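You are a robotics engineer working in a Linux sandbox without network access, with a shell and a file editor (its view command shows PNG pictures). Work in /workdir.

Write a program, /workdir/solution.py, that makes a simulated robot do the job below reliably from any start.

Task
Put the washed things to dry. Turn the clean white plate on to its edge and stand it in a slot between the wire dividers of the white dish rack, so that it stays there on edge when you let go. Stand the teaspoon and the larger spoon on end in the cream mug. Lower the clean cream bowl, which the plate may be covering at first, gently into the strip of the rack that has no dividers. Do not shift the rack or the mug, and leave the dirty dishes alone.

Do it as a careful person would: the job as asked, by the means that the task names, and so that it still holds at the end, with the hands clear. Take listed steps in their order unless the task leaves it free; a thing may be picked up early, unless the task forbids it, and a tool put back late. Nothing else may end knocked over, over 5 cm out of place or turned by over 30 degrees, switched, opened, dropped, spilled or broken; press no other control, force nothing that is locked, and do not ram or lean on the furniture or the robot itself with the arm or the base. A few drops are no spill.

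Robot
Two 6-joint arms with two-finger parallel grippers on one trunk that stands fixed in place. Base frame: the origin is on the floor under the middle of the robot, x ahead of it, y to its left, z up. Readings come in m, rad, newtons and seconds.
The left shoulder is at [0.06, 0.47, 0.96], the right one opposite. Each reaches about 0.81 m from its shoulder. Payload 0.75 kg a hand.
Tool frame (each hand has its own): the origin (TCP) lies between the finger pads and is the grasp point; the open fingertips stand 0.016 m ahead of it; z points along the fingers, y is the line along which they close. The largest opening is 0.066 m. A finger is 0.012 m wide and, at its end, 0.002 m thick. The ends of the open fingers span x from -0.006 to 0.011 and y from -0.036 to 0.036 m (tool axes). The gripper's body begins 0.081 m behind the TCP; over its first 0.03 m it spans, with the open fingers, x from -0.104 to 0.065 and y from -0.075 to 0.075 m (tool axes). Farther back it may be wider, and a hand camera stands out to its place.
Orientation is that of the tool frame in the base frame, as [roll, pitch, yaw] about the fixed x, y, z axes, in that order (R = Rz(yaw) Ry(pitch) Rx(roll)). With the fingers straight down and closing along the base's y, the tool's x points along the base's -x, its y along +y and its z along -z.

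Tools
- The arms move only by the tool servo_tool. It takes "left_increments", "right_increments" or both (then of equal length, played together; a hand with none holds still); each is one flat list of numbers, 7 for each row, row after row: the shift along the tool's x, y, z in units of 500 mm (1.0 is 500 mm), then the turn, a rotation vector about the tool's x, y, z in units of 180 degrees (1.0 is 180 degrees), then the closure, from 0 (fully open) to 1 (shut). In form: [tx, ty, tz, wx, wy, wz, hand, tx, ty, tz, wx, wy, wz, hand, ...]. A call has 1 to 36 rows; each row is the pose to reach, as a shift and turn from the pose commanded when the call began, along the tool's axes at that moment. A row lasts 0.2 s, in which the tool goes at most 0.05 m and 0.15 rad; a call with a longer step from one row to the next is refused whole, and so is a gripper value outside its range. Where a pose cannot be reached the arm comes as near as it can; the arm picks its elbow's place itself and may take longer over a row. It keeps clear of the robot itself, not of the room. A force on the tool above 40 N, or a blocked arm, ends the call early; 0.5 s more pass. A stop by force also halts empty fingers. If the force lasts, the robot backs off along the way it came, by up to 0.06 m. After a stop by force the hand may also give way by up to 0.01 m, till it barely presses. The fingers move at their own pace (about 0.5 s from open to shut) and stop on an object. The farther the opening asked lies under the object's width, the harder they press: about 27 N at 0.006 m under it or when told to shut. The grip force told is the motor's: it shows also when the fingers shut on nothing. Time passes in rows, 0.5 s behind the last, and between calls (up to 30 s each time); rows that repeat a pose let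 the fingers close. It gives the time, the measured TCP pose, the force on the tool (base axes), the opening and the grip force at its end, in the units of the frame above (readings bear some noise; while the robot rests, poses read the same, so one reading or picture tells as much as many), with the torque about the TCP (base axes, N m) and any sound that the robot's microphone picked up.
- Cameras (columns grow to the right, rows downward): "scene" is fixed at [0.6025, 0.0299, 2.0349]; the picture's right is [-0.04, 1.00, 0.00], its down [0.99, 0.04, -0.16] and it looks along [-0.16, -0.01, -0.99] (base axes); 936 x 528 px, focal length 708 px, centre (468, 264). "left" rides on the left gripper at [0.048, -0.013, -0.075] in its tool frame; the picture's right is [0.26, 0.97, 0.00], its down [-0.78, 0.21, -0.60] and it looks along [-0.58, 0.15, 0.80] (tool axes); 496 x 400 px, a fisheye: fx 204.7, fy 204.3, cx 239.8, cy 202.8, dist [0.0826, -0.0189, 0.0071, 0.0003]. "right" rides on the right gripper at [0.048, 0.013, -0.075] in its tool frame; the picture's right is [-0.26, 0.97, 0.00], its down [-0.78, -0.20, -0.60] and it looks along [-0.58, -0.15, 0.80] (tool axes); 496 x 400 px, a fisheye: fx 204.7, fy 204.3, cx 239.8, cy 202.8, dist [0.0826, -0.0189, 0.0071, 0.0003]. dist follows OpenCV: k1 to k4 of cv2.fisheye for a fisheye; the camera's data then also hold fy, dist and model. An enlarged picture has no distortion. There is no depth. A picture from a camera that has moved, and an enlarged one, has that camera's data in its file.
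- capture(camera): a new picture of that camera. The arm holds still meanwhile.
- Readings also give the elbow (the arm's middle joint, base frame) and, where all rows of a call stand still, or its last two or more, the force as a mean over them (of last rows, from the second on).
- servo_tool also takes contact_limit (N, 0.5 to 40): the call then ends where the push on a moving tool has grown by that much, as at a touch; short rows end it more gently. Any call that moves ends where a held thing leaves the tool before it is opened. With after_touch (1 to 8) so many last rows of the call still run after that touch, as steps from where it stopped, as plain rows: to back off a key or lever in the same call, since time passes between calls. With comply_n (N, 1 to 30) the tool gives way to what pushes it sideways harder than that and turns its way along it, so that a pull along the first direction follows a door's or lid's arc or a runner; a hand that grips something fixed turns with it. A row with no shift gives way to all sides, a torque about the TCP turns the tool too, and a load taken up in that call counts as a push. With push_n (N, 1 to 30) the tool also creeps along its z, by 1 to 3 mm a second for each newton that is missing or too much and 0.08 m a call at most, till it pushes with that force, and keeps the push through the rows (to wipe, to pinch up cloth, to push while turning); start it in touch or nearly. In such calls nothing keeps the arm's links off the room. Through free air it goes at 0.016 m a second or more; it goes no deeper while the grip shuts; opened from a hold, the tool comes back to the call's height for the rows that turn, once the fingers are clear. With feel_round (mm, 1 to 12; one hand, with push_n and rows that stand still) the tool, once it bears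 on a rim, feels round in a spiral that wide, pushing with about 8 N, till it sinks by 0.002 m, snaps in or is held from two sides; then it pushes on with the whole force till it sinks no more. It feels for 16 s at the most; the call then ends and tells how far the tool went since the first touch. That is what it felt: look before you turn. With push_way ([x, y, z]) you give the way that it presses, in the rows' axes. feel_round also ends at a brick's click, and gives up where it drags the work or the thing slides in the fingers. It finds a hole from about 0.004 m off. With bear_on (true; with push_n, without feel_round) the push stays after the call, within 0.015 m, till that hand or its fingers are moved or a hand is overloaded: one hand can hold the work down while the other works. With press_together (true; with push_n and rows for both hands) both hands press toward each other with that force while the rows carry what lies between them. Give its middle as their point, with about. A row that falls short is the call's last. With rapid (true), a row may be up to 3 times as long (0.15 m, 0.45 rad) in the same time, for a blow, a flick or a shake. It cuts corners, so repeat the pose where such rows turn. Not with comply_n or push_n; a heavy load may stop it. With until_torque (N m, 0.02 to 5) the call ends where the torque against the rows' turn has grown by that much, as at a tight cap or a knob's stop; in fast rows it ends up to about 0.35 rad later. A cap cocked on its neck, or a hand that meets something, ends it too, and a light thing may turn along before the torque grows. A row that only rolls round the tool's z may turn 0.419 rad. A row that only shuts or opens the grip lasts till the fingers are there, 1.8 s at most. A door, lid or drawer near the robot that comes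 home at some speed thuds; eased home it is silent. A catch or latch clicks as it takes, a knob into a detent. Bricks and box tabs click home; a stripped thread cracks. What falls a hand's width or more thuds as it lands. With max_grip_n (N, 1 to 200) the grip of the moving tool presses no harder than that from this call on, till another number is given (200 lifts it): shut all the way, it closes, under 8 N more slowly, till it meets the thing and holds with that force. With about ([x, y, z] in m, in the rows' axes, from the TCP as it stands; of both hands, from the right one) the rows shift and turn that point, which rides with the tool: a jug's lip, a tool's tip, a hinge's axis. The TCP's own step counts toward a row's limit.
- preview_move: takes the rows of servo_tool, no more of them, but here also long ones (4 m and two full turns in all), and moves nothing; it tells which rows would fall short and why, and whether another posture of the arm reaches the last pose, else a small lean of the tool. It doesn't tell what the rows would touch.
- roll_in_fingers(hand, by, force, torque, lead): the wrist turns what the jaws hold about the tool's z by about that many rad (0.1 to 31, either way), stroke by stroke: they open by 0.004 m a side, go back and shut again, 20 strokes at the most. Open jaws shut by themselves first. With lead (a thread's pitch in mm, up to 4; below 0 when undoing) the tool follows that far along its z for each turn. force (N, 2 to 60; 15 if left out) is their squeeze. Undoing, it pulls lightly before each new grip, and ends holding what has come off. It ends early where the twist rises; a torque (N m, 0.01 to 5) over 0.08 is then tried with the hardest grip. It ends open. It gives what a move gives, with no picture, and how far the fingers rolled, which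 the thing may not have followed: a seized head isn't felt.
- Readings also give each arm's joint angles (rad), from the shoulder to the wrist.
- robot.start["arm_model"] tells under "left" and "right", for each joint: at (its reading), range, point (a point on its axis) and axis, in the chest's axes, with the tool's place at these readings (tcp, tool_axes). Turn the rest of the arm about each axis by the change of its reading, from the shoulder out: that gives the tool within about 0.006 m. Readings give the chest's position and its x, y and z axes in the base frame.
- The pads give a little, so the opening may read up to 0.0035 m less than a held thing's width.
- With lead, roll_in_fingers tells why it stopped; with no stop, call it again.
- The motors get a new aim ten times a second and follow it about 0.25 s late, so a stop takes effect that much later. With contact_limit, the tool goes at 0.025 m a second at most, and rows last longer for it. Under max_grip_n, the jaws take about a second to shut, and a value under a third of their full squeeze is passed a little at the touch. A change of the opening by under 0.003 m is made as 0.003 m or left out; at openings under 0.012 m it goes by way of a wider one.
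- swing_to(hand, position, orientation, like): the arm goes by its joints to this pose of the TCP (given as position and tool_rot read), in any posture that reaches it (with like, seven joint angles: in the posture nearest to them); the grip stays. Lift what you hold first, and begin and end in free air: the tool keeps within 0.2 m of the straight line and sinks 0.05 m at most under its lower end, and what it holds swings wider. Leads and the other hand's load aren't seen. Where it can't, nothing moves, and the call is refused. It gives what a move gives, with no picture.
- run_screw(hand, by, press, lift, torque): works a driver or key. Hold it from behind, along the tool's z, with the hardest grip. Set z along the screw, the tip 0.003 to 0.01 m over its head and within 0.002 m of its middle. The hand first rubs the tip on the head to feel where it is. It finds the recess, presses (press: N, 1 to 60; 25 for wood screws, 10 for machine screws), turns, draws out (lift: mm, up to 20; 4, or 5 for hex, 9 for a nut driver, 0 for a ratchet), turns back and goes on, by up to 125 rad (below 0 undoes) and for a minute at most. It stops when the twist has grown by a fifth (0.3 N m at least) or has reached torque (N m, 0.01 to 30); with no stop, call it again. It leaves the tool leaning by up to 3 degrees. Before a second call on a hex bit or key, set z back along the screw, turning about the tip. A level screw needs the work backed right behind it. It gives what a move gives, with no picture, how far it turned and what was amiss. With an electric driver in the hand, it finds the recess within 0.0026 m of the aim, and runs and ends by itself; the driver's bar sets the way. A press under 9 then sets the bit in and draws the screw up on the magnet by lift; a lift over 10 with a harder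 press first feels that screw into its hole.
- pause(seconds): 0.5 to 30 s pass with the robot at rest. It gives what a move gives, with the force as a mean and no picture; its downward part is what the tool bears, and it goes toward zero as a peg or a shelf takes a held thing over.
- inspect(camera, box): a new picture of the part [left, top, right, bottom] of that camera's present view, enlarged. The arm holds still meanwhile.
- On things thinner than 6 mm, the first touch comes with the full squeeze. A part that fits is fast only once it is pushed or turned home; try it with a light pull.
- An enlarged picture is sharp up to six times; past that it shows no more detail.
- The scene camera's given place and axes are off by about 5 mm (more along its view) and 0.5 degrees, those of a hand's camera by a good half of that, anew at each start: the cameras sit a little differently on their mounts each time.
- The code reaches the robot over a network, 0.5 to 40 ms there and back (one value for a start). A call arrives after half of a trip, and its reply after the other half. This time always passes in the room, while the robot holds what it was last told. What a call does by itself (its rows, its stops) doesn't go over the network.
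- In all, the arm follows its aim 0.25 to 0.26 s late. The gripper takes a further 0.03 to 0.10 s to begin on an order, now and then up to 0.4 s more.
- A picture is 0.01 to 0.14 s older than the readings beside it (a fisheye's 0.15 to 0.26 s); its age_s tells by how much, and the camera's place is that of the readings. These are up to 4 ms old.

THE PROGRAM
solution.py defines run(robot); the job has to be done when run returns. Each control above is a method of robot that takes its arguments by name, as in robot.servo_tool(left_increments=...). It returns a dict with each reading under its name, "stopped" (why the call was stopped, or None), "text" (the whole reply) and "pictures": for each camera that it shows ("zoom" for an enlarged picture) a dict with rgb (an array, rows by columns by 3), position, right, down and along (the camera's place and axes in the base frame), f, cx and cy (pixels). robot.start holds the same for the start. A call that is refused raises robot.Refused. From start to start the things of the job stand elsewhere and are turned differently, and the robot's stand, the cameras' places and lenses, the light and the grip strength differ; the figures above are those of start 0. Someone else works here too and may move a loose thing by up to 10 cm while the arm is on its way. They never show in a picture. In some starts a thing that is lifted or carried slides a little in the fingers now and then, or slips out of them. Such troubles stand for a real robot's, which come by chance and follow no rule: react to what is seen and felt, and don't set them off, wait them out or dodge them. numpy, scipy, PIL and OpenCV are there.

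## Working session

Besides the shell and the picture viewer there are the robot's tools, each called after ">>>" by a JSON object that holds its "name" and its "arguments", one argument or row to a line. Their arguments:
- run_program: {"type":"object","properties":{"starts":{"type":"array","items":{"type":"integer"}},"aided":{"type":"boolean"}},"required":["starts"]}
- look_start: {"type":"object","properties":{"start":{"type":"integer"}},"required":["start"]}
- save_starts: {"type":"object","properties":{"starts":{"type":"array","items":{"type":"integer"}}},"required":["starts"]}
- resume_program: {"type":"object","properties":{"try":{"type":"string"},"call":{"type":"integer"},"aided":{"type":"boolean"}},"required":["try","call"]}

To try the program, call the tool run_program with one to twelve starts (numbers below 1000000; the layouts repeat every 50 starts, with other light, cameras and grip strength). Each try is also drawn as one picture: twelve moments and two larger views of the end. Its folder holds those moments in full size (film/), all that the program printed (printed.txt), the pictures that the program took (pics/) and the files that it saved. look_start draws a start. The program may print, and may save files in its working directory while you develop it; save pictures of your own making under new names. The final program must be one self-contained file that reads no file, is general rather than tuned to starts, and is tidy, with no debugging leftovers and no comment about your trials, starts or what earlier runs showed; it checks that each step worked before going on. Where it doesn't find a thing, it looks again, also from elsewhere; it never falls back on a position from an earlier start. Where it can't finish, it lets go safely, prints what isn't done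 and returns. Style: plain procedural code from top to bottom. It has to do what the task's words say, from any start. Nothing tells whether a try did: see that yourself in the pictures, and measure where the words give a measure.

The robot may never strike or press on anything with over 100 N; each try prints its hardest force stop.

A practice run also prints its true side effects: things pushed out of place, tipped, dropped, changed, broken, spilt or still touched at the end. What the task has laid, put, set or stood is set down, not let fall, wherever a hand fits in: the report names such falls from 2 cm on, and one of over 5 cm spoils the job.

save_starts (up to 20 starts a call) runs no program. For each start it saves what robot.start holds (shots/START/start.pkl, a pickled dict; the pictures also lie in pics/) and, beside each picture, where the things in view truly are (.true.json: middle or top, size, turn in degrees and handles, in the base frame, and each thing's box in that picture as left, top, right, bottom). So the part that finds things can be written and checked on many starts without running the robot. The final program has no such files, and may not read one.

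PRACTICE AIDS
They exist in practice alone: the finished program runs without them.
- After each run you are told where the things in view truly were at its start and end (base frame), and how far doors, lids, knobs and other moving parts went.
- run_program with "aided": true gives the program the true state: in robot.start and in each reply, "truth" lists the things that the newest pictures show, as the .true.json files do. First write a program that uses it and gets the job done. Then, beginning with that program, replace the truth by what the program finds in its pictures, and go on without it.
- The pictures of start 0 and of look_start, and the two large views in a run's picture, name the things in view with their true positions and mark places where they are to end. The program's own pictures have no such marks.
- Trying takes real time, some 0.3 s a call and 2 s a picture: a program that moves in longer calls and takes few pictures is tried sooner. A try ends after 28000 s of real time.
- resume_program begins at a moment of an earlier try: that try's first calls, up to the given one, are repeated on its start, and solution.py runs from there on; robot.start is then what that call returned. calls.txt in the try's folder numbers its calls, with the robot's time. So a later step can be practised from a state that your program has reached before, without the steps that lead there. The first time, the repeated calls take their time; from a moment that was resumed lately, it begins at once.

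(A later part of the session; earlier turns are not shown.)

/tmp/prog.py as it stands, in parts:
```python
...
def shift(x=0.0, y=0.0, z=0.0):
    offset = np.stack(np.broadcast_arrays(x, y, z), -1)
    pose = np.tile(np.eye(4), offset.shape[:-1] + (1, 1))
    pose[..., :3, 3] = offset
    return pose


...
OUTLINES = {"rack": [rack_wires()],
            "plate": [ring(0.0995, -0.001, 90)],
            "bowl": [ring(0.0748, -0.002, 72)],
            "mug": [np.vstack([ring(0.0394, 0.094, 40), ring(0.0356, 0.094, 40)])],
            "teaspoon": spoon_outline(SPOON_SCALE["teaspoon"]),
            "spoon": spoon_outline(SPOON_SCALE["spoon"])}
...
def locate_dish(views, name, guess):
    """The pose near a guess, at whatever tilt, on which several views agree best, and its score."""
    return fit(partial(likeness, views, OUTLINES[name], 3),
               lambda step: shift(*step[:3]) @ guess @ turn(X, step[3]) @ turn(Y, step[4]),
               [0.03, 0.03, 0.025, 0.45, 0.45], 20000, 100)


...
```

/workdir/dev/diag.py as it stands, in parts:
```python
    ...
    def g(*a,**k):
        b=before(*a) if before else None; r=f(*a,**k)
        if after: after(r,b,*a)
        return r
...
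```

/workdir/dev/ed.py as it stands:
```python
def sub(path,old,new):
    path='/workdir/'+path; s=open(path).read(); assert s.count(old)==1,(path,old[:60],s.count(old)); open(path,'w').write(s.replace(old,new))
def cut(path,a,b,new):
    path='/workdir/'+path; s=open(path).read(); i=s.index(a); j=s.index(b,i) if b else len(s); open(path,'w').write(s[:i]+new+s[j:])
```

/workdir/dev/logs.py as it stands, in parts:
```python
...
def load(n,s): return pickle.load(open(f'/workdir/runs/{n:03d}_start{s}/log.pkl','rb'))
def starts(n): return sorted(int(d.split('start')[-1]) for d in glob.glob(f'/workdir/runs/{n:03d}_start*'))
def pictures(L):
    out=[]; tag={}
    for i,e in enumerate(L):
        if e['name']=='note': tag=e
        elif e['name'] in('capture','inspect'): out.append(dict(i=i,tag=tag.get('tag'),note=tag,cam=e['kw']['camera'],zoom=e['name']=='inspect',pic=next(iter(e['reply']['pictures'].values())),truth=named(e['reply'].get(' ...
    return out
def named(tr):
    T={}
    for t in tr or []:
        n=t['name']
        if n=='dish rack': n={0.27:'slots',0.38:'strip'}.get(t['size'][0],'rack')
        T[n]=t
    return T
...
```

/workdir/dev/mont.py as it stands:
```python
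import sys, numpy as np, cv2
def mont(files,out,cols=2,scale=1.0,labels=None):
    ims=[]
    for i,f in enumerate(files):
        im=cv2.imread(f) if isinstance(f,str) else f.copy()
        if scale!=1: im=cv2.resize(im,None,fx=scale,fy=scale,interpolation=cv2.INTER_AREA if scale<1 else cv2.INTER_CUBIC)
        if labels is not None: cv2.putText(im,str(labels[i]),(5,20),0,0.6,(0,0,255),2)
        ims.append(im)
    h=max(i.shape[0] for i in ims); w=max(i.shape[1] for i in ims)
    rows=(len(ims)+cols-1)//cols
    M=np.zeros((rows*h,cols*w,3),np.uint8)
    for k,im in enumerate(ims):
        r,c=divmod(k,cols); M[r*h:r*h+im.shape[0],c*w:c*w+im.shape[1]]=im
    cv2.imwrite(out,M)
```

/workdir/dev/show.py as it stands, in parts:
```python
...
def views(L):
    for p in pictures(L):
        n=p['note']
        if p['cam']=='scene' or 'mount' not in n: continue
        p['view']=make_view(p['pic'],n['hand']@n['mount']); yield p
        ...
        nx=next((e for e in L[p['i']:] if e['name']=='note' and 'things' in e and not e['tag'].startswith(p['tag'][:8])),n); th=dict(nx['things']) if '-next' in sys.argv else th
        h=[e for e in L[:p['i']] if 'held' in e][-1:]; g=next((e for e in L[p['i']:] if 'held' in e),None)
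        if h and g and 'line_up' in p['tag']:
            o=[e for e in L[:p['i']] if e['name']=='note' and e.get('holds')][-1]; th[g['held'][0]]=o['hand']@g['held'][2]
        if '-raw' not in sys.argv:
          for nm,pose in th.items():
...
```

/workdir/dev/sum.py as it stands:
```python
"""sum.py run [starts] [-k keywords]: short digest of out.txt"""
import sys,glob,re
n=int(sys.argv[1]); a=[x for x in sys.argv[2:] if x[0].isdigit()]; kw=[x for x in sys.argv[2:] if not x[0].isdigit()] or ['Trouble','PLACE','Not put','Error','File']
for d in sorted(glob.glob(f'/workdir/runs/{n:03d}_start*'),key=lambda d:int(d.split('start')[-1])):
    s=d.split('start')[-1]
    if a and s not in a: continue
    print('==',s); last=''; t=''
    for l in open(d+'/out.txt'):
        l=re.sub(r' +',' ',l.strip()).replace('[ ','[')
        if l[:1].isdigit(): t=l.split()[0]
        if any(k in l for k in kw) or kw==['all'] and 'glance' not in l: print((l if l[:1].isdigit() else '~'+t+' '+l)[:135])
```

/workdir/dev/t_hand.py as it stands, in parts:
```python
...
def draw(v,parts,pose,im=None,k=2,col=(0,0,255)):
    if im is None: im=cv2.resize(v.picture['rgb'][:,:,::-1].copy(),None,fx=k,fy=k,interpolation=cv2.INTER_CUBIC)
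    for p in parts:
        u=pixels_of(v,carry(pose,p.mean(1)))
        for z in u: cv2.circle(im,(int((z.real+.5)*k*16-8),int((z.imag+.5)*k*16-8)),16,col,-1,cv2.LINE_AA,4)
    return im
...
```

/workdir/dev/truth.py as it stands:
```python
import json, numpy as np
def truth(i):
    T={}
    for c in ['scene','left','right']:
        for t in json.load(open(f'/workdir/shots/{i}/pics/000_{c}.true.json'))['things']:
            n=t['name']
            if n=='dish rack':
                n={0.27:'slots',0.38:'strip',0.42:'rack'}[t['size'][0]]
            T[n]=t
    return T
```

```bash
cd /workdir && cat dev/t_plate2.py; echo ------; cat dev/t_hand.py | head -60; echo ------; cat dev/hook.py; cat dev/logs.py; ls runs | tr '\n' ' '
```

```text
import sys; sys.path.insert(0,'/workdir/dev')
from t_plate import *
seen={}
for c in cases(eval(sys.argv[1])):
    k=(c['r'],c['s']); seen[k]=seen.get(k,0)+1
    if seen[k]>(3 if c['s']==5 else 1): continue
    hand,start,g=c['hand1'],c['hand0'],c['grip0']; a,b=c['h0']['view'],c['h1']['view']
    a.image=b.image=b.image-a.image+128; a.pose=hand@np.linalg.inv(start)@a.pose
    own=c['own']['view']; own.pose=hand@c['own']['note']['mount']
    rim=OUTLINES['plate'][0]; far=rim[length(carry(g,rim[:,0]))>.11]
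    def err(G):
        P=c['fix']@start@G; d=P[:3,:3].T@((P@shift(z=-.01))[:3,3]-c['truth']['centre']); return '%3.0f %3.0f'%(d[2]*1e3,length(d[:2])*1e3)
    out=[]
    for w,bl in((1,1.2),(.5,2)):
        sc=lambda P:(likeness([a,b],[rim],3,P)+w*likeness([own],[far],bl,P))/(1+w)
        P,v=fit(sc,lambda st:hand@nudge(np.eye(4),st.T)@g,[1e-4,1e-4,.012,.2,.8,.04],12000,80); G=np.linalg.inv(hand)@P
        d=difference(G@np.linalg.inv(g),np.eye(4)); out.append('%s %.2f z%3.0f r%s'%(err(G),v,d[2]*1e3,(d[3:]/DEG).round().astype(int)))
    print(c['r'],'%3d'%c['s'],'side%+d'%np.sign(g[1,3]),'old',err(c['grip1']),'|',' | '.join(out),flush=True)
------
import sys,time; sys.path.insert(0,'/workdir/dev')
from logs import *; import build; S=build.module(); globals().update({k:v for k,v in vars(S).items() if k[0]!='_'})
def draw(v,parts,pose,im=None,k=2,col=(0,0,255)):
    if im is None: im=cv2.resize(v.picture['rgb'][:,:,::-1].copy(),None,fx=k,fy=k,interpolation=cv2.INTER_CUBIC)
    for p in parts:
        u=pixels_of(v,carry(pose,p.mean(1)))
        for z in u: cv2.circle(im,(int((z.real+.5)*k*16-8),int((z.imag+.5)*k*16-8)),16,col,-1,cv2.LINE_AA,4)
    return im
if __name__=='__main__':
  n=int(sys.argv[1]); ims=[]
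  for s in starts(n):
    L=load(n,s); P=pictures(L); d=L[0]['reply']
    v=make_view(d['pictures']['scene']); z=make_view(P[0]['pic'])
    C=scan(z,'rack',.9,(.25,.7,-.35,.35),.004,np.arange(0,360,2)*DEG)
    R=[fit([z],OUTLINES['rack'],lambda x:nudge(c,x.T),[.02,.02,.02,.1,.1,.05],2,1500,80) for c in C]; rack,sc=max(R,key=lambda r:r[1])
    print(s,'scene',rack[:3,3],np.degrees(rack[2,:2]),np.round([r[1] for r in R],2))
    for h in('left','right'):
        arm=SimpleNamespace(side=h); take_reading(arm,d); m=calibrate_mount(arm,d['pictures'][h])
        for p in P:
            if p['cam']!=h or p['zoom']: continue
            rd=p['note']['read']; v=make_view(p['pic'],m); out=[]
            for rep in range(3):
                t=time.time()
                T,sc=fit([v],OUTLINES['rack'],lambda x:np.linalg.inv(nudge(rd,x.T))@rack,[.02]*3+[.12]*3,1.5,12000,80)
                e=difference(rack@np.linalg.inv(T),rd); print('  ',p['tag'],round(sc,2),(e[:3]*1000).round(1),np.degrees(e[3:]).round(1),'%.1f'%(time.time()-t),end='')
            print(); ims.append(draw(v,OUTLINES['rack'],T)[:480])
  mont(ims[:12],'/workdir/view/a.png',3,.65)
------
"""Dev only: records every call of a run."""
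import pickle, sys, time, traceback
LOG=[]
class Recorder:
    def __init__(s,robot):
        s._r=robot; s.Refused=robot.Refused; s.start=robot.start
        LOG.append(dict(name='start',kw={},reply=robot.start))
    def __getattr__(s,name):
        f=getattr(s._r,name)
        def call(**kw):
            r=f(**kw); LOG.append(dict(name=name,kw=kw,reply=r)); return r
        return call
def note(tag,**kw): LOG.append(dict(name='note',tag=tag,**kw))
def wrap(run):
    def wrapped(robot):
        old=sys.stdout; sys.stdout=open('out.txt','w',buffering=1); t=time.process_time()
        try: run(Recorder(robot))
        except Exception: traceback.print_exc(file=sys.stdout); print('CRASH',file=old)
        finally:
            print('cpu %.0f calls %d'%(time.process_time()-t,len(LOG)))
            sys.stdout=old; pickle.dump(LOG,open('log.pkl','wb'))
    return wrapped
import pickle,glob,numpy as np,cv2,sys
sys.path.insert(0,'/workdir/dev'); sys.path.insert(0,'/workdir')
from mont import mont
np.set_printoptions(suppress=True,linewidth=200,precision=4)
def load(n,s): return pickle.load(open(f'/workdir/runs/{n:03d}_start{s}/log.pkl','rb'))
def starts(n): return sorted(int(d.split('start')[-1]) for d in glob.glob(f'/workdir/runs/{n:03d}_start*'))
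def pictures(L):
    out=[]; tag={}
    for i,e in enumerate(L):
        if e['name']=='note': tag=e
        elif e['name'] in('capture','inspect'): out.append(dict(i=i,tag=tag.get('tag'),note=tag,cam=e['kw']['camera'],zoom=e['name']=='inspect',pic=next(iter(e['reply']['pictures'].values())),truth=named(e['reply'].get('truth'))))
    return out
def named(tr):
    T={}
    for t in tr or []:
        n=t['name']
        if n=='dish rack': n={0.27:'slots',0.38:'strip'}.get(t['size'][0],'rack')
        T[n]=t
    return T
def alltruth(L):
    T={}
    for e in L[::-1]:
        if 'reply' in e: T.update(named(e['reply'].get('truth')))
    return T
003_start0 004_start0 005_start0 006_start0 007_start0 008_start0 009_start0 010_start0 011_start11 011_start4 012_start1 012_start16 012_start25 012_start30 012_start37 012_start9 013_start4 014_start14 014_start22 014_start4 015_start4 016_start1 016_start130 016_start62 016_start73 016_start85 016_start9 017_start4 018_start1 018_start22 018_start4 018_start9 019_start1 019_start11 019_start22 019_start9 020_start0 020_start2 020_start51 020_start59 020_start61 020_start72 021_start61 022_start10 022_start111 022_start25 022_start3 022_start5 022_start6 022_start7 022_start8 
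```

```bash
cd /workdir && python3 dev/sum.py 22 111 all | cut -c1-120 | grep -v "recognise\|sight" | head -70
```

```text
== 111
3 rack 0.79 [0.412 0.044 0.893] [-0.1 -2.4]
31 choose 0.024 [0.16 0.34 0.11 0.41 -0.07 7.56 1.73 0. 0. -0.96]
47 short pick [1. 0. -1.] w 0.036
56 choose 0.015 [8.19 1.73 0. 0. -0.42]
70 grip plate 0.56 [0. -0. 12.] [0. -8. -0.] err [5 14 -16]
95 short put [0. -0. 6.] w 0.0038
112 NOT IN PLACE plate 0.59 err [-34 -5 -14] true [0.264, 0.087, 1.002] 84
~153 Trouble: the plate is not to be seen
~193 Trouble: the plate is not to be seen
210 choose 0.008 [0.1 0.34 -0.17 0. -0.01 1.47 1.79 0.19 0. -0.45]
~215 Trouble: the plate is not where it was
~256 Trouble: the plate is not to be seen
~296 Trouble: the plate is not to be seen
~336 Trouble: the plate is not to be seen
~376 Trouble: the plate is not to be seen
395 choose 0.002 [-0.03 0. 0.16 0. -0.88 0.18 1.71 -0. 0. 0.56]
399 choose 0.001 [-0.03 -0. 0.18 -0. -0.97 0.18 0.77 -0.01 0. 0.86]
422 short pick [1. -1. -8.] w 0.0221
434 choose 0.001 [0.17 1.3 0. 0. -0.02]
450 grip teaspoon 0.43 [-6. 1. 0.] [3. 1. 0.] err [1 -3 -6]
486 short put [0. 0. -0.] w 0.0067
506 IN PLACE teaspoon 0.61 err [-21 -40 1] true [0.512, -0.32, 0.971] 68
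508 choose 0.002 [-0.05 0.03 0.13 -0. -0.42 0.17 0.78 -0.63 0. 1. ]
537 short pick [-0. 1. -5.] w 0.0269
551 choose 0.001 [0.42 1.56 0.21 0. -0.47]
566 grip spoon 0.38 [-4. 1. 0.] [1. 0. -1.] err [3 -6 -14]
603 short put [-0. 2. 5.] w 0.0096
623 IN PLACE spoon 0.56 err [-24 -49 5] true [0.506, -0.315, 0.983] 55
624 choose 0.120 [-0. 0.29 0.41 0. -0.67 5.16 -1.82 0. 0. 0.36]
~624 Trouble: there is no room to take the bowl
654 choose 0.077 [0.02 0.28 0.45 0. -0.47 5.34 -1.82 0. 0. -0.23]
670 short pick [-2. 2. -2.] w 0.036
680 choose 0.016 [4.87 -1.82 0. 0. -0.13]
693 rack 0.79 [0.413 0.043 0.893] [-0.2 -2.3]
~693 Trouble: the rack was not seen in its place
694 choose 0.016 [5.11 -1.82 0. 0. -0.24]
706 rack 0.80 [0.413 0.043 0.894] [0.1 -2.2]
~706 Trouble: the rack was not seen in its place
707 choose 0.017 [4.91 -1.82 0. 0. 1. ]
721 rack 0.80 [0.413 0.044 0.894] [0.1 -2. ]
~721 Trouble: the rack was not seen in its place
722 choose 0.017 [4.74 -1.82 0. 0. -0.81]
736 rack 0.78 [0.413 0.043 0.893] [-0.1 -2.2]
~736 Trouble: the rack was not seen in its place
737 choose 0.016 [4.83 -1.82 0. 0. -0.32]
751 rack 0.79 [0.413 0.043 0.893] [-0.1 -2.3]
~751 Trouble: the rack was not seen in its place
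752 choose 0.016 [4.65 -1.82 0. 0. -0.26]
766 rack 0.80 [0.413 0.043 0.893] [-0.1 -2.4]
~766 Trouble: the rack was not seen in its place
767 choose 0.016 [5.42 -1.82 0. 0. -0.24]
781 rack 0.80 [0.413 0.044 0.893] [-0.1 -2.2]
~781 Trouble: the rack was not seen in its place
~781 Not put to dry: plate, bowl
~781 cpu 225 calls 826
```

```bash
cd /workdir && python3 dev/insert.py 22 plate "[111]" | head -40; grep -n "glance" runs/022_start111/out.txt | sed -n 6,12p;  grep "glance . line_up" runs/022_start111/out.txt | tail -7; python3 - <<'E'
import sys; sys.path.insert(0,'/workdir/dev')
from logs import *
L=load(22,111)
print([(p['i'],p['cam'][0],p['tag'].split('<')[0]) for p in pictures(L) if 55<p['i']<113 or 680<p['i']<694])
E
```

```text
111 56 true [323  48 113] 55 61.0 bel [323  44 123] 55 76 F [  1   0 -12]
111 57 true [254 105 232] 91 -64.0 bel [255  96 244] 89 -67 F [  3   0 -10]
111 58 true [139 119 369] 123 -33.0 bel [140 102 380] 121 -36 F [ -2   6 -18]
111 59 true [ 41 147 196] 90 1.0 bel [ 43 140 210] 87 -0 F [-1  1  0]
111 67 true [ 42 148 221] 89 2.0 bel [ 47 137 232] 87 -0 F [ -6  14 -18]
111 70 true [ 34 148 207] 89 1.0 bel [ 47 135 205] 86 1 F [  6 -16  10]
111 71 true [ 33 154 209] 90 0.0 bel [ 45 141 206] 87 -0 F [  6 -15   9]
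111 72 true [ 32 153 205] 90 0.0 bel [ 44 140 202] 87 -0 F [  6 -15   8]
111 73 true [ 33 152 202] 90 0.0 bel [ 45 140 199] 87 0 F [  8 -14   9]
111 74 true [ 33 153 197] 90 0.0 bel [ 45 141 194] 87 0 F [  7 -14   9]
111 75 true [ 31 155 193] 90 0.0 bel [ 43 143 190] 87 -0 F [  6 -14   8]
111 76 true [ 33 153 191] 90 0.0 bel [ 45 141 187] 87 0 F [  8 -13   7]
111 77 true [ 33 153 185] 90 0.0 bel [ 44 141 182] 87 0 F [  7 -15   8]
111 78 true [ 32 156 183] 90 0.0 bel [ 44 144 180] 87 -0 F [  6 -12   4]
111 79 true [ 33 156 178] 90 0.0 bel [ 45 145 175] 87 -0 F [  6 -13   6]
111 80 true [ 32 157 174] 90 0.0 bel [ 44 146 171] 87 -0 F [  7 -13   7]
111 81 true [ 33 158 171] 90 -1.0 bel [ 44 146 168] 87 -0 F [  7 -13   6]
111 82 true [ 33 159 166] 90 0.0 bel [ 44 148 163] 87 0 F [  6 -13   6]
111 83 true [ 33 159 162] 90 0.0 bel [ 44 148 159] 87 -0 F [ 4 -7 -1]
111 84 true [ 33 160 159] 90 -1.0 bel [ 44 149 156] 87 -0 F [  7 -12   6]
111 85 true [ 32 160 154] 90 -1.0 bel [ 44 150 151] 87 -0 F [  7 -14   5]
111 86 true [ 33 161 151] 90 0.0 bel [ 44 151 148] 87 -0 F [  7 -14   6]
111 87 true [ 32 161 147] 90 0.0 bel [ 44 152 144] 87 -0 F [  7 -13   6]
111 88 true [ 32 162 143] 90 0.0 bel [ 44 152 140] 87 0 F [  6 -14   5]
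111 89 true [ 32 162 138] 90 0.0 bel [ 44 153 136] 87 0 F [  6 -12   5]
111 90 true [ 33 162 134] 90 -1.0 bel [ 45 153 131] 87 -0 F [  5 -14   4]
111 91 true [ 33 162 130] 90 -1.0 bel [ 44 153 127] 87 -0 F [  7 -13   4]
111 92 true [ 32 162 127] 90 0.0 bel [ 44 153 124] 87 0 F [  7 -13   5]
111 93 true [ 33 162 124] 90 0.0 bel [ 44 154 122] 87 0 F [  6 -12   5]
111 94 true [ 32 162 121] 90 0.0 bel [ 44 154 118] 87 0 F [  6 -11   5]
10:35   glance l pick 0.45 6mm 0.7deg
15:63   glance r watch 0.65 6mm 0.6deg
16:65   glance l line_up 0.70 5mm 1.0deg
19:106   glance r watch 0.65 4mm 0.4deg
20:108   glance l is_in_place 0.55 4mm 0.7deg
22:118   glance l find 0.59 5mm 0.7deg
23:123   glance l find 0.57 4mm 0.4deg
688   glance l line_up 0.22
701   glance l line_up 0.23
715   glance l line_up 0.23
730   glance l line_up 0.22
745   glance l line_up 0.22
760   glance l line_up 0.21
775   glance l line_up 0.22
[(62, 'r', 'watch'), (64, 'l', 'line_up'), (66, 'r', 'measure_grip'), (69, 'r', 'measure_grip'), (105, 'r', 'watch'), (107, 'l', 'is_in_place'), (109, 'l', 'is_in_place'), (111, 'r', 'is_in_place'), (685, 'r', 'watch'), (687, 'l', 'line_up'), (691, 's', 'line_up'), (692, 's', 'line_up')]
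```

```bash
cd /workdir && python3 dev/show.py 22 111 62,64,69,105,107,111,685,687 -rack; python3 dev/insert.py 22 plate "[111]" | sed -n 30,42p
```

```text
111 94 true [ 32 162 121] 90 0.0 bel [ 44 154 118] 87 0 F [  6 -11   5]Traceback (most recent call last):
  File "/workdir/dev/show.py", line 19, in <module>
    o=[e for e in L[:p['i']] if e['name']=='note' and e.get('holds')][-1]; th[g['held'][0]]=o['hand']@g['held'][2]
      ~~~~~~~~~~~~~~~~~~~~~~~~~~~~~~~~~~~~~~~~~~~~~~~~~~~~~~~~~~~~~~~^^^^
IndexError: list index out of range
```

View /workdir/view/a.png

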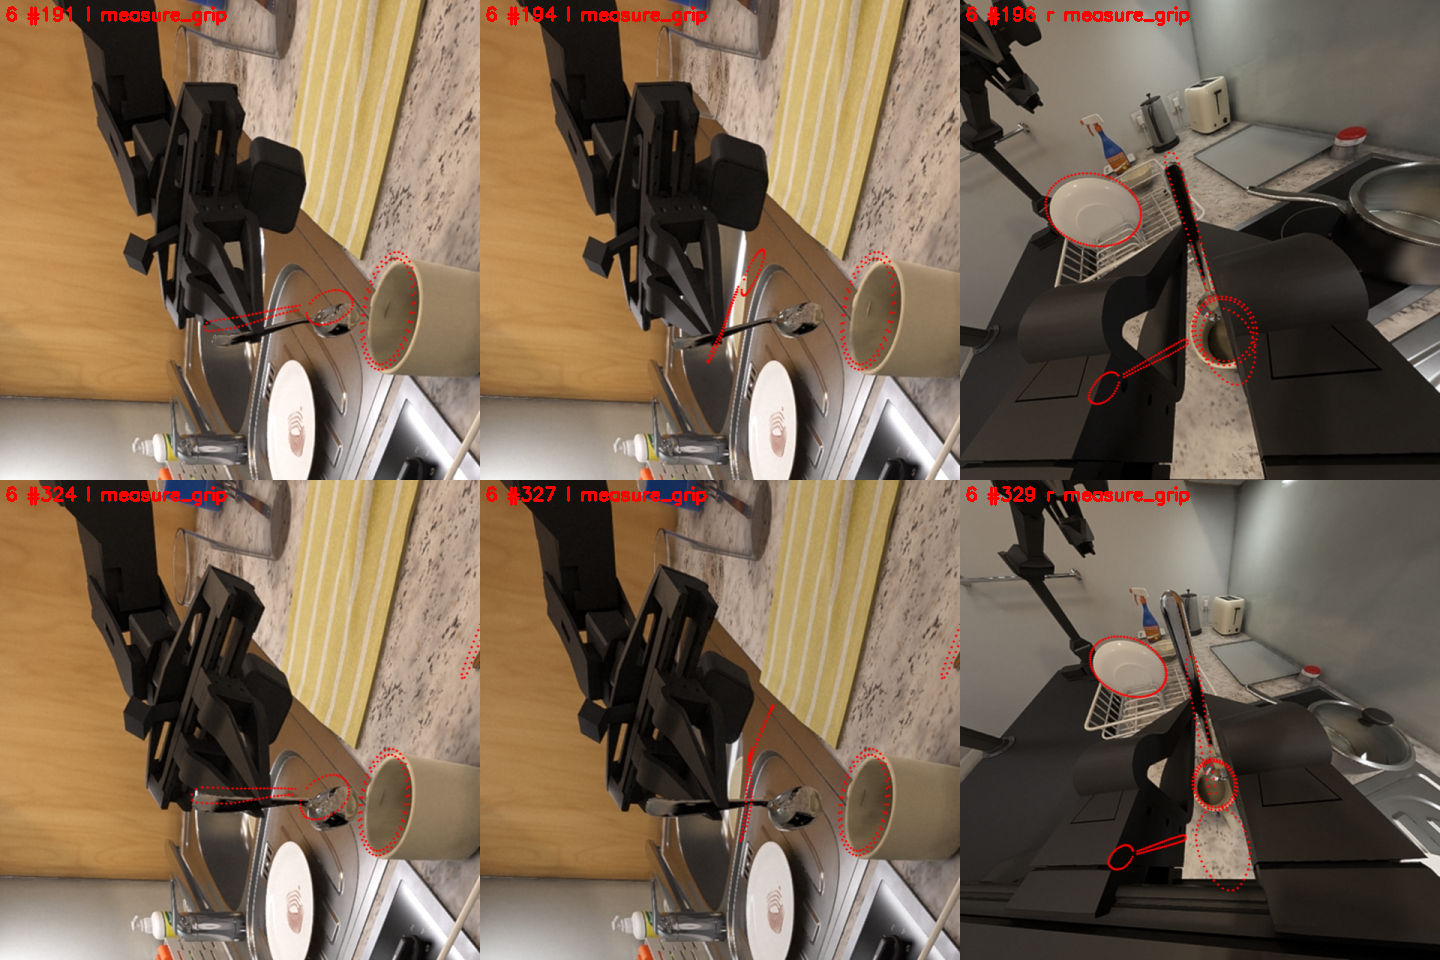

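```bash
cd /workdir && python3 - <<'E'
import sys; sys.path.insert(0,'/workdir/dev')
from ed import *
s=open('dev/show.py').read()
a=s.index("        h=[e for e in L[:p['i']] if 'held' in e]"); b=s.index("        if '-raw' not in sys.argv:")
s=s[:a]+"""        h=[e for e in L[:p['i']] if e['name']=='servo_tool' and 'held' in e][-1:]; g=next((e for e in L[p['i']:] if 'held' in e),None)
        if h and g and 'line_up' in p['tag']:
            o=[e['hand'] for e in L[L.index(h[0]) if 0 else max(i for i,e in enumerate(L[:p['i']]) if e is h[0]):p['i']] if e['name']=='note' and e.get('holds')]
            th[g['held'][0]]=(o[-1] if o else h[0]['held'][1])@(g if '-next' in sys.argv else h[0])['held'][2]
"""+s[b:]
open('dev/show.py','w').write(s)
E
python3 dev/show.py 22 111 62,64,69,105,107,111,685,687 -rack
```

```text
(no output)
```

View /workdir/view/a.png

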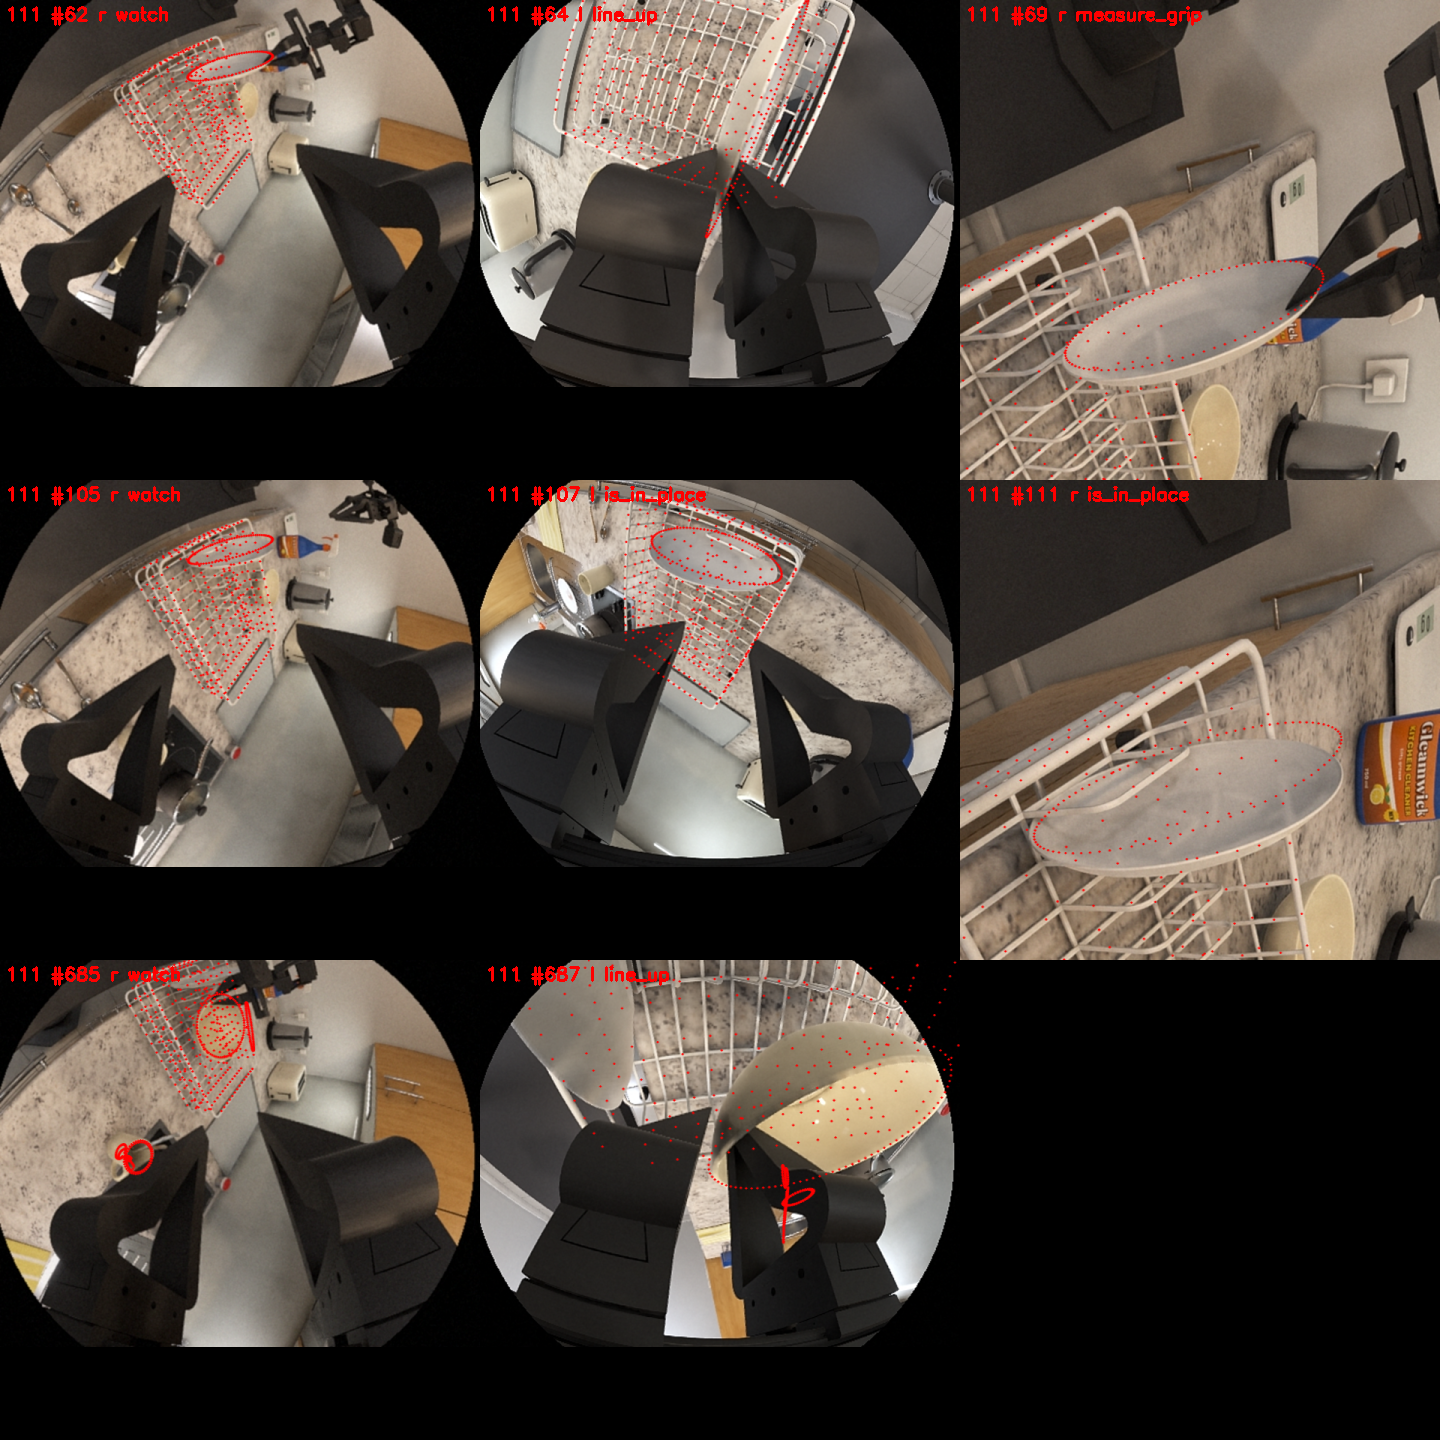

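```bash
cd /workdir && cat > dev/t_inplace.py <<'E'
"""t_inplace.py "[runs]": replays the dish check"""
import sys; sys.path.insert(0,'/workdir/dev')
from show import *
NM={'plate':'side plate','bowl':'cereal bowl'}
def checks(runs):
  for r in runs:
    for s in starts(r):
        try: L=load(r,s)
        except Exception: continue
        fix=next((e['fix'] for e in L[::-1] if e.get('tag')=='fix'),None)
        V=[p for p in views(L) if p['zoom'] and 'is_in_place' in p['tag'][:24]]
        for a,b in zip(V[::2],V[1::2]):
            held=[e for e in L[:a['i']] if 'held' in e][-1]['held'][0]
            t=next((named(e['reply'].get('truth')).get(NM.get(held,held)) for e in L[b['i']:a['i']-8:-1] if 'reply' in e and named(e['reply'].get('truth')).get(NM.get(held,held))),None)
            yield dict(r=r,s=s,name=held,views=[a['view'],b['view']],things=a['note']['things'],truth=t,fix=fix,i=a['i'])
if __name__=='__main__':
    ims=[]
    for c in checks(eval(sys.argv[1])):
        if c['name']!='plate' or (len(sys.argv)>2 and str(c['s'])!=sys.argv[2]): continue
        P,v=locate_dish(c['views'],'plate',c['things']['plate']); I=np.linalg.inv(c['things']['rack'])@P
        print(c['r'],c['s'],'%.2f'%v,(I[:3,3]*1000).round(),I[:3,2].round(2),'err',(((c['fix']@P@shift(z=-.01))[:3,3]-c['truth']['centre'])*1000).round(),c['truth'].get('tilt'))
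        for w in c['views']: ims.append(draw(w,OUTLINES['plate'],P,k=640/max(w.image.shape[:2])))
    mont(ims[:6],'/workdir/view/a.png',2,1)
E
python3 dev/t_inplace.py "[22]" 111
```

```text
22 111 0.62 [ 46. 192.  97.] [ 0.    0.98 -0.18] err [-34.   7. -18.] 84
```

View /workdir/view/a.png

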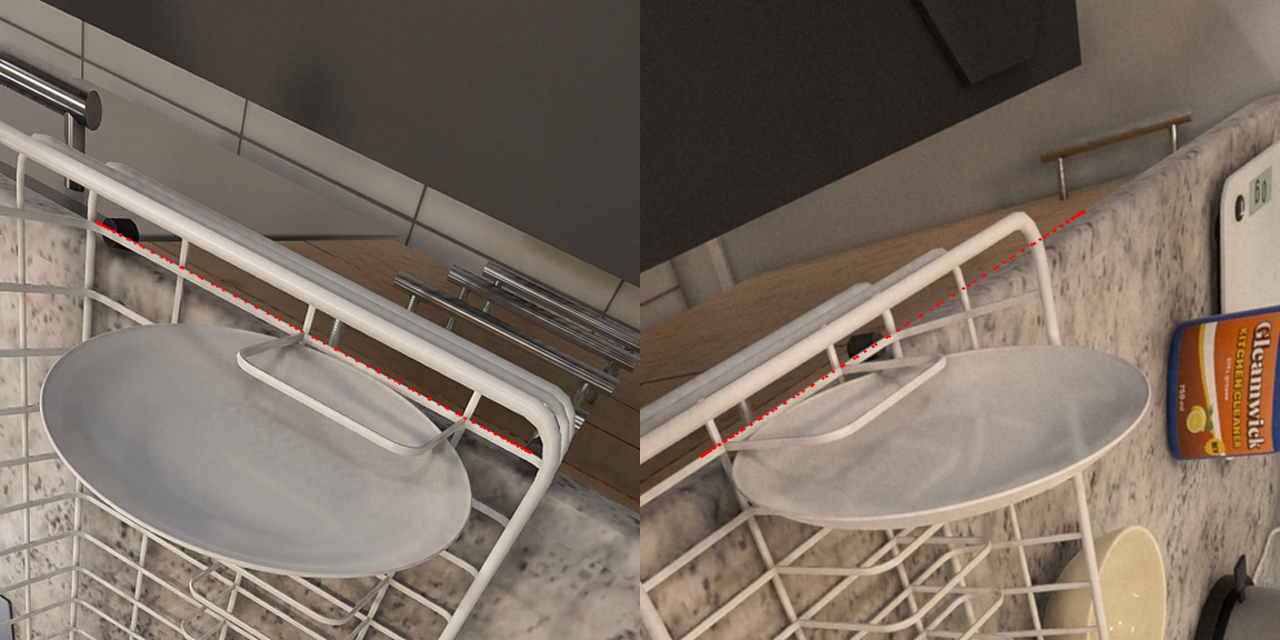

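```bash
cd /workdir
cat dev/t_plan.py; cat dev/build.py; cat dev/t_plate.py | head -40
```

```text
import sys,time; sys.path.insert(0,'/workdir/dev')
from t_hand import *
from truth import truth
def poses_of(T):
    P={}
    if 'strip' in T: P['rack']=shift(*T['strip']['top'][:2],.9)@turn(Z,(T['strip']['yaw']+90)*DEG)@shift(.083)
    if 'side plate' in T: P['plate']=shift(*T['side plate']['centre'][:2],.982)
    if 'cereal bowl' in T: P['bowl']=shift(*T['cereal bowl']['centre'][:2],.968)
    elif 'plate' in P: P['bowl']=shift(z=-.014)@P['plate']
    if 'mug' in T: P['mug']=shift(*T['mug']['centre'][:2],.9)@turn(Z,T['mug']['yaw']*DEG)@shift(-.019)
    elif 'drying mug' in T: P['mug']=shift(*T['drying mug']['top'][:2],.9)@turn(Z,T['drying mug']['yaw']*DEG)
    for n in SPOON_SCALE:
        if n in T: P[n]=shift(*T[n]['centre'][:2],.9)@turn(Z,T[n]['yaw']*DEG)
    return P
def mkworld(s):
    d=pickle.load(open(f'/workdir/shots/{s}/start.pkl','rb')); P=poses_of(truth(s))
    world=SimpleNamespace(things=P,arms=[],left_limit=P['plate'][1,3]+.19,middle=P['rack'][:3,3])
    for side,k in(('left',1),('right',-1)):
        arm=SimpleNamespace(side=side,shoulder=np.array([.06,.47*k,.96]),error=NO_ERROR,opening=WIDEST,holds=None,grip=None,mount=shift(.0482,-.0128*k,-.0747))
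        take_reading(arm,d); arm.read=shift(.3,.47*k,1.16)@turn(Y,np.pi); arm.aim=arm.read; world.arms.append(arm)
    return world
def gaps(world,arm,name,tools,skip):
    b=hand_balls(OPENING[name])
    if 'v' in sys.argv:
        for n,p in world.things.items():
            if n in skip: continue
            g=distance_to(n,*np.moveaxis(carry(np.linalg.inv(p)@tools,b[:,:3]),-1,0))-b[:,3]
            if g.min()<.012: i,j=np.unravel_index(g.argmin(),g.shape); print('    ',n,'%.0f'%(g.min()*1000),'pose',i,'ball',b[j])
    return ((clearance(world,arm,carry(tools,b[:,:3]),skip)-b[:,3]).min()*1000)
if __name__=='__main__':
  for s in eval(sys.argv[1]):
    w=mkworld(s)
    if len(w.things)<6: print(s,'missing',list(w.things)); continue
    for name in [n for n in('plate','teaspoon','spoon','bowl') if n in sys.argv]:
        arm=w.arms[name in SPOON_SCALE]; t=time.time(); cost=lambda c:grip_cost(w,arm,name,c[:5])+rest_cost(w,arm,name,np.linalg.inv(grip_on(name,c[:5])),c[5:]); c=choose(cost,GRIP_RANGE[name],REST_RANGE[name]); v=cost(c)
        g=np.linalg.inv(grip_on(name,c[:5])); W=way_to_grip(w,name,c[:5]); R=way_to_rest(w,name,c[5:]); Tl=R@np.linalg.inv(g)
        if name in sys.argv[2:]: print(s,name[:3],'%.3f'%v,'G %.3f %3.0f %3.0f %3.0f %+.0f'%(c[0],*c[1:4]/DEG,np.sign(c[4])),'gap %.0f'%(gaps(w,arm,name,W,(name,'counter'))),
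          '| R %.2f %4.0f %3.0f %2.0f %+.0f'%(c[5],c[6]/DEG,c[7]/DEG,c[8]*1000,np.sign(c[9])),'gap %.0f bend %.2f'%(gaps(w,arm,name,Tl,(name,)),solve(arm,Tl)[:,2].min()))
        w.things[name]=R[-1]
import sys,importlib.util
ORDER=['1_base','0_shapes','2_plan','2b_moves','3_see','4_find','5_job']
import os
def source(): return ''.join(open(f'/workdir/src/{n}.py').read() for n in ORDER if os.path.exists(f'/workdir/src/{n}.py'))
def module():
    open('/tmp/prog.py','w').write(source()); sp=importlib.util.spec_from_file_location('prog','/tmp/prog.py'); m=importlib.util.module_from_spec(sp); sp.loader.exec_module(m); return m
if __name__=='__main__':
    open('/workdir/solution.py','w').write(source()+''.join(open(f'/workdir/dev/{n}.py').read() for n in sys.argv[1:]))
import sys; sys.path.insert(0,'/workdir/dev')
from show import *
def cases(runs):
    for r in runs:
        for s in starts(r):
            try: L=load(r,s)
            except Exception: continue
            V=list(views(L)); fix=L[-1].get('fix')
            for k,p in enumerate(V):
                n=p['note']
                if n['holds']=='plate' and p['tag'].startswith('line_up') and p['cam']=='left' and k+2<len(V) and V[k+2]['tag'].startswith('measure'):
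                    h=next(e for e in L[V[k+1]['i']:] if 'held' in e); g=next((e for e in L[V[k+2]['i']:] if 'held' in e),None)
                    if g is None or 'side plate' not in p['truth'] or fix is None: continue
                    yield dict(r=r,s=s,own=p,h0=V[k+1],h1=V[k+2],hand0=n['hand'],hand1=h['held'][1],grip0=n['grip'],grip1=g['held'][2],fix=fix,truth=p['truth']['side plate'],width=h['reply']['left_gripper_width'])
if __name__=='__main__':
    ims=[];lab=[]; seen=set()
    for c in cases([22]):
        if c['s'] in seen or c['s'] not in(5,3,111,6): continue
        seen.add(c['s']); ims.append(draw(c['own']['view'],OUTLINES['plate'],c['hand0']@c['grip1'],k=1.5)); lab.append(str(c['s']))
    mont(ims,'/workdir/view/a.png',2,1,lab)
```

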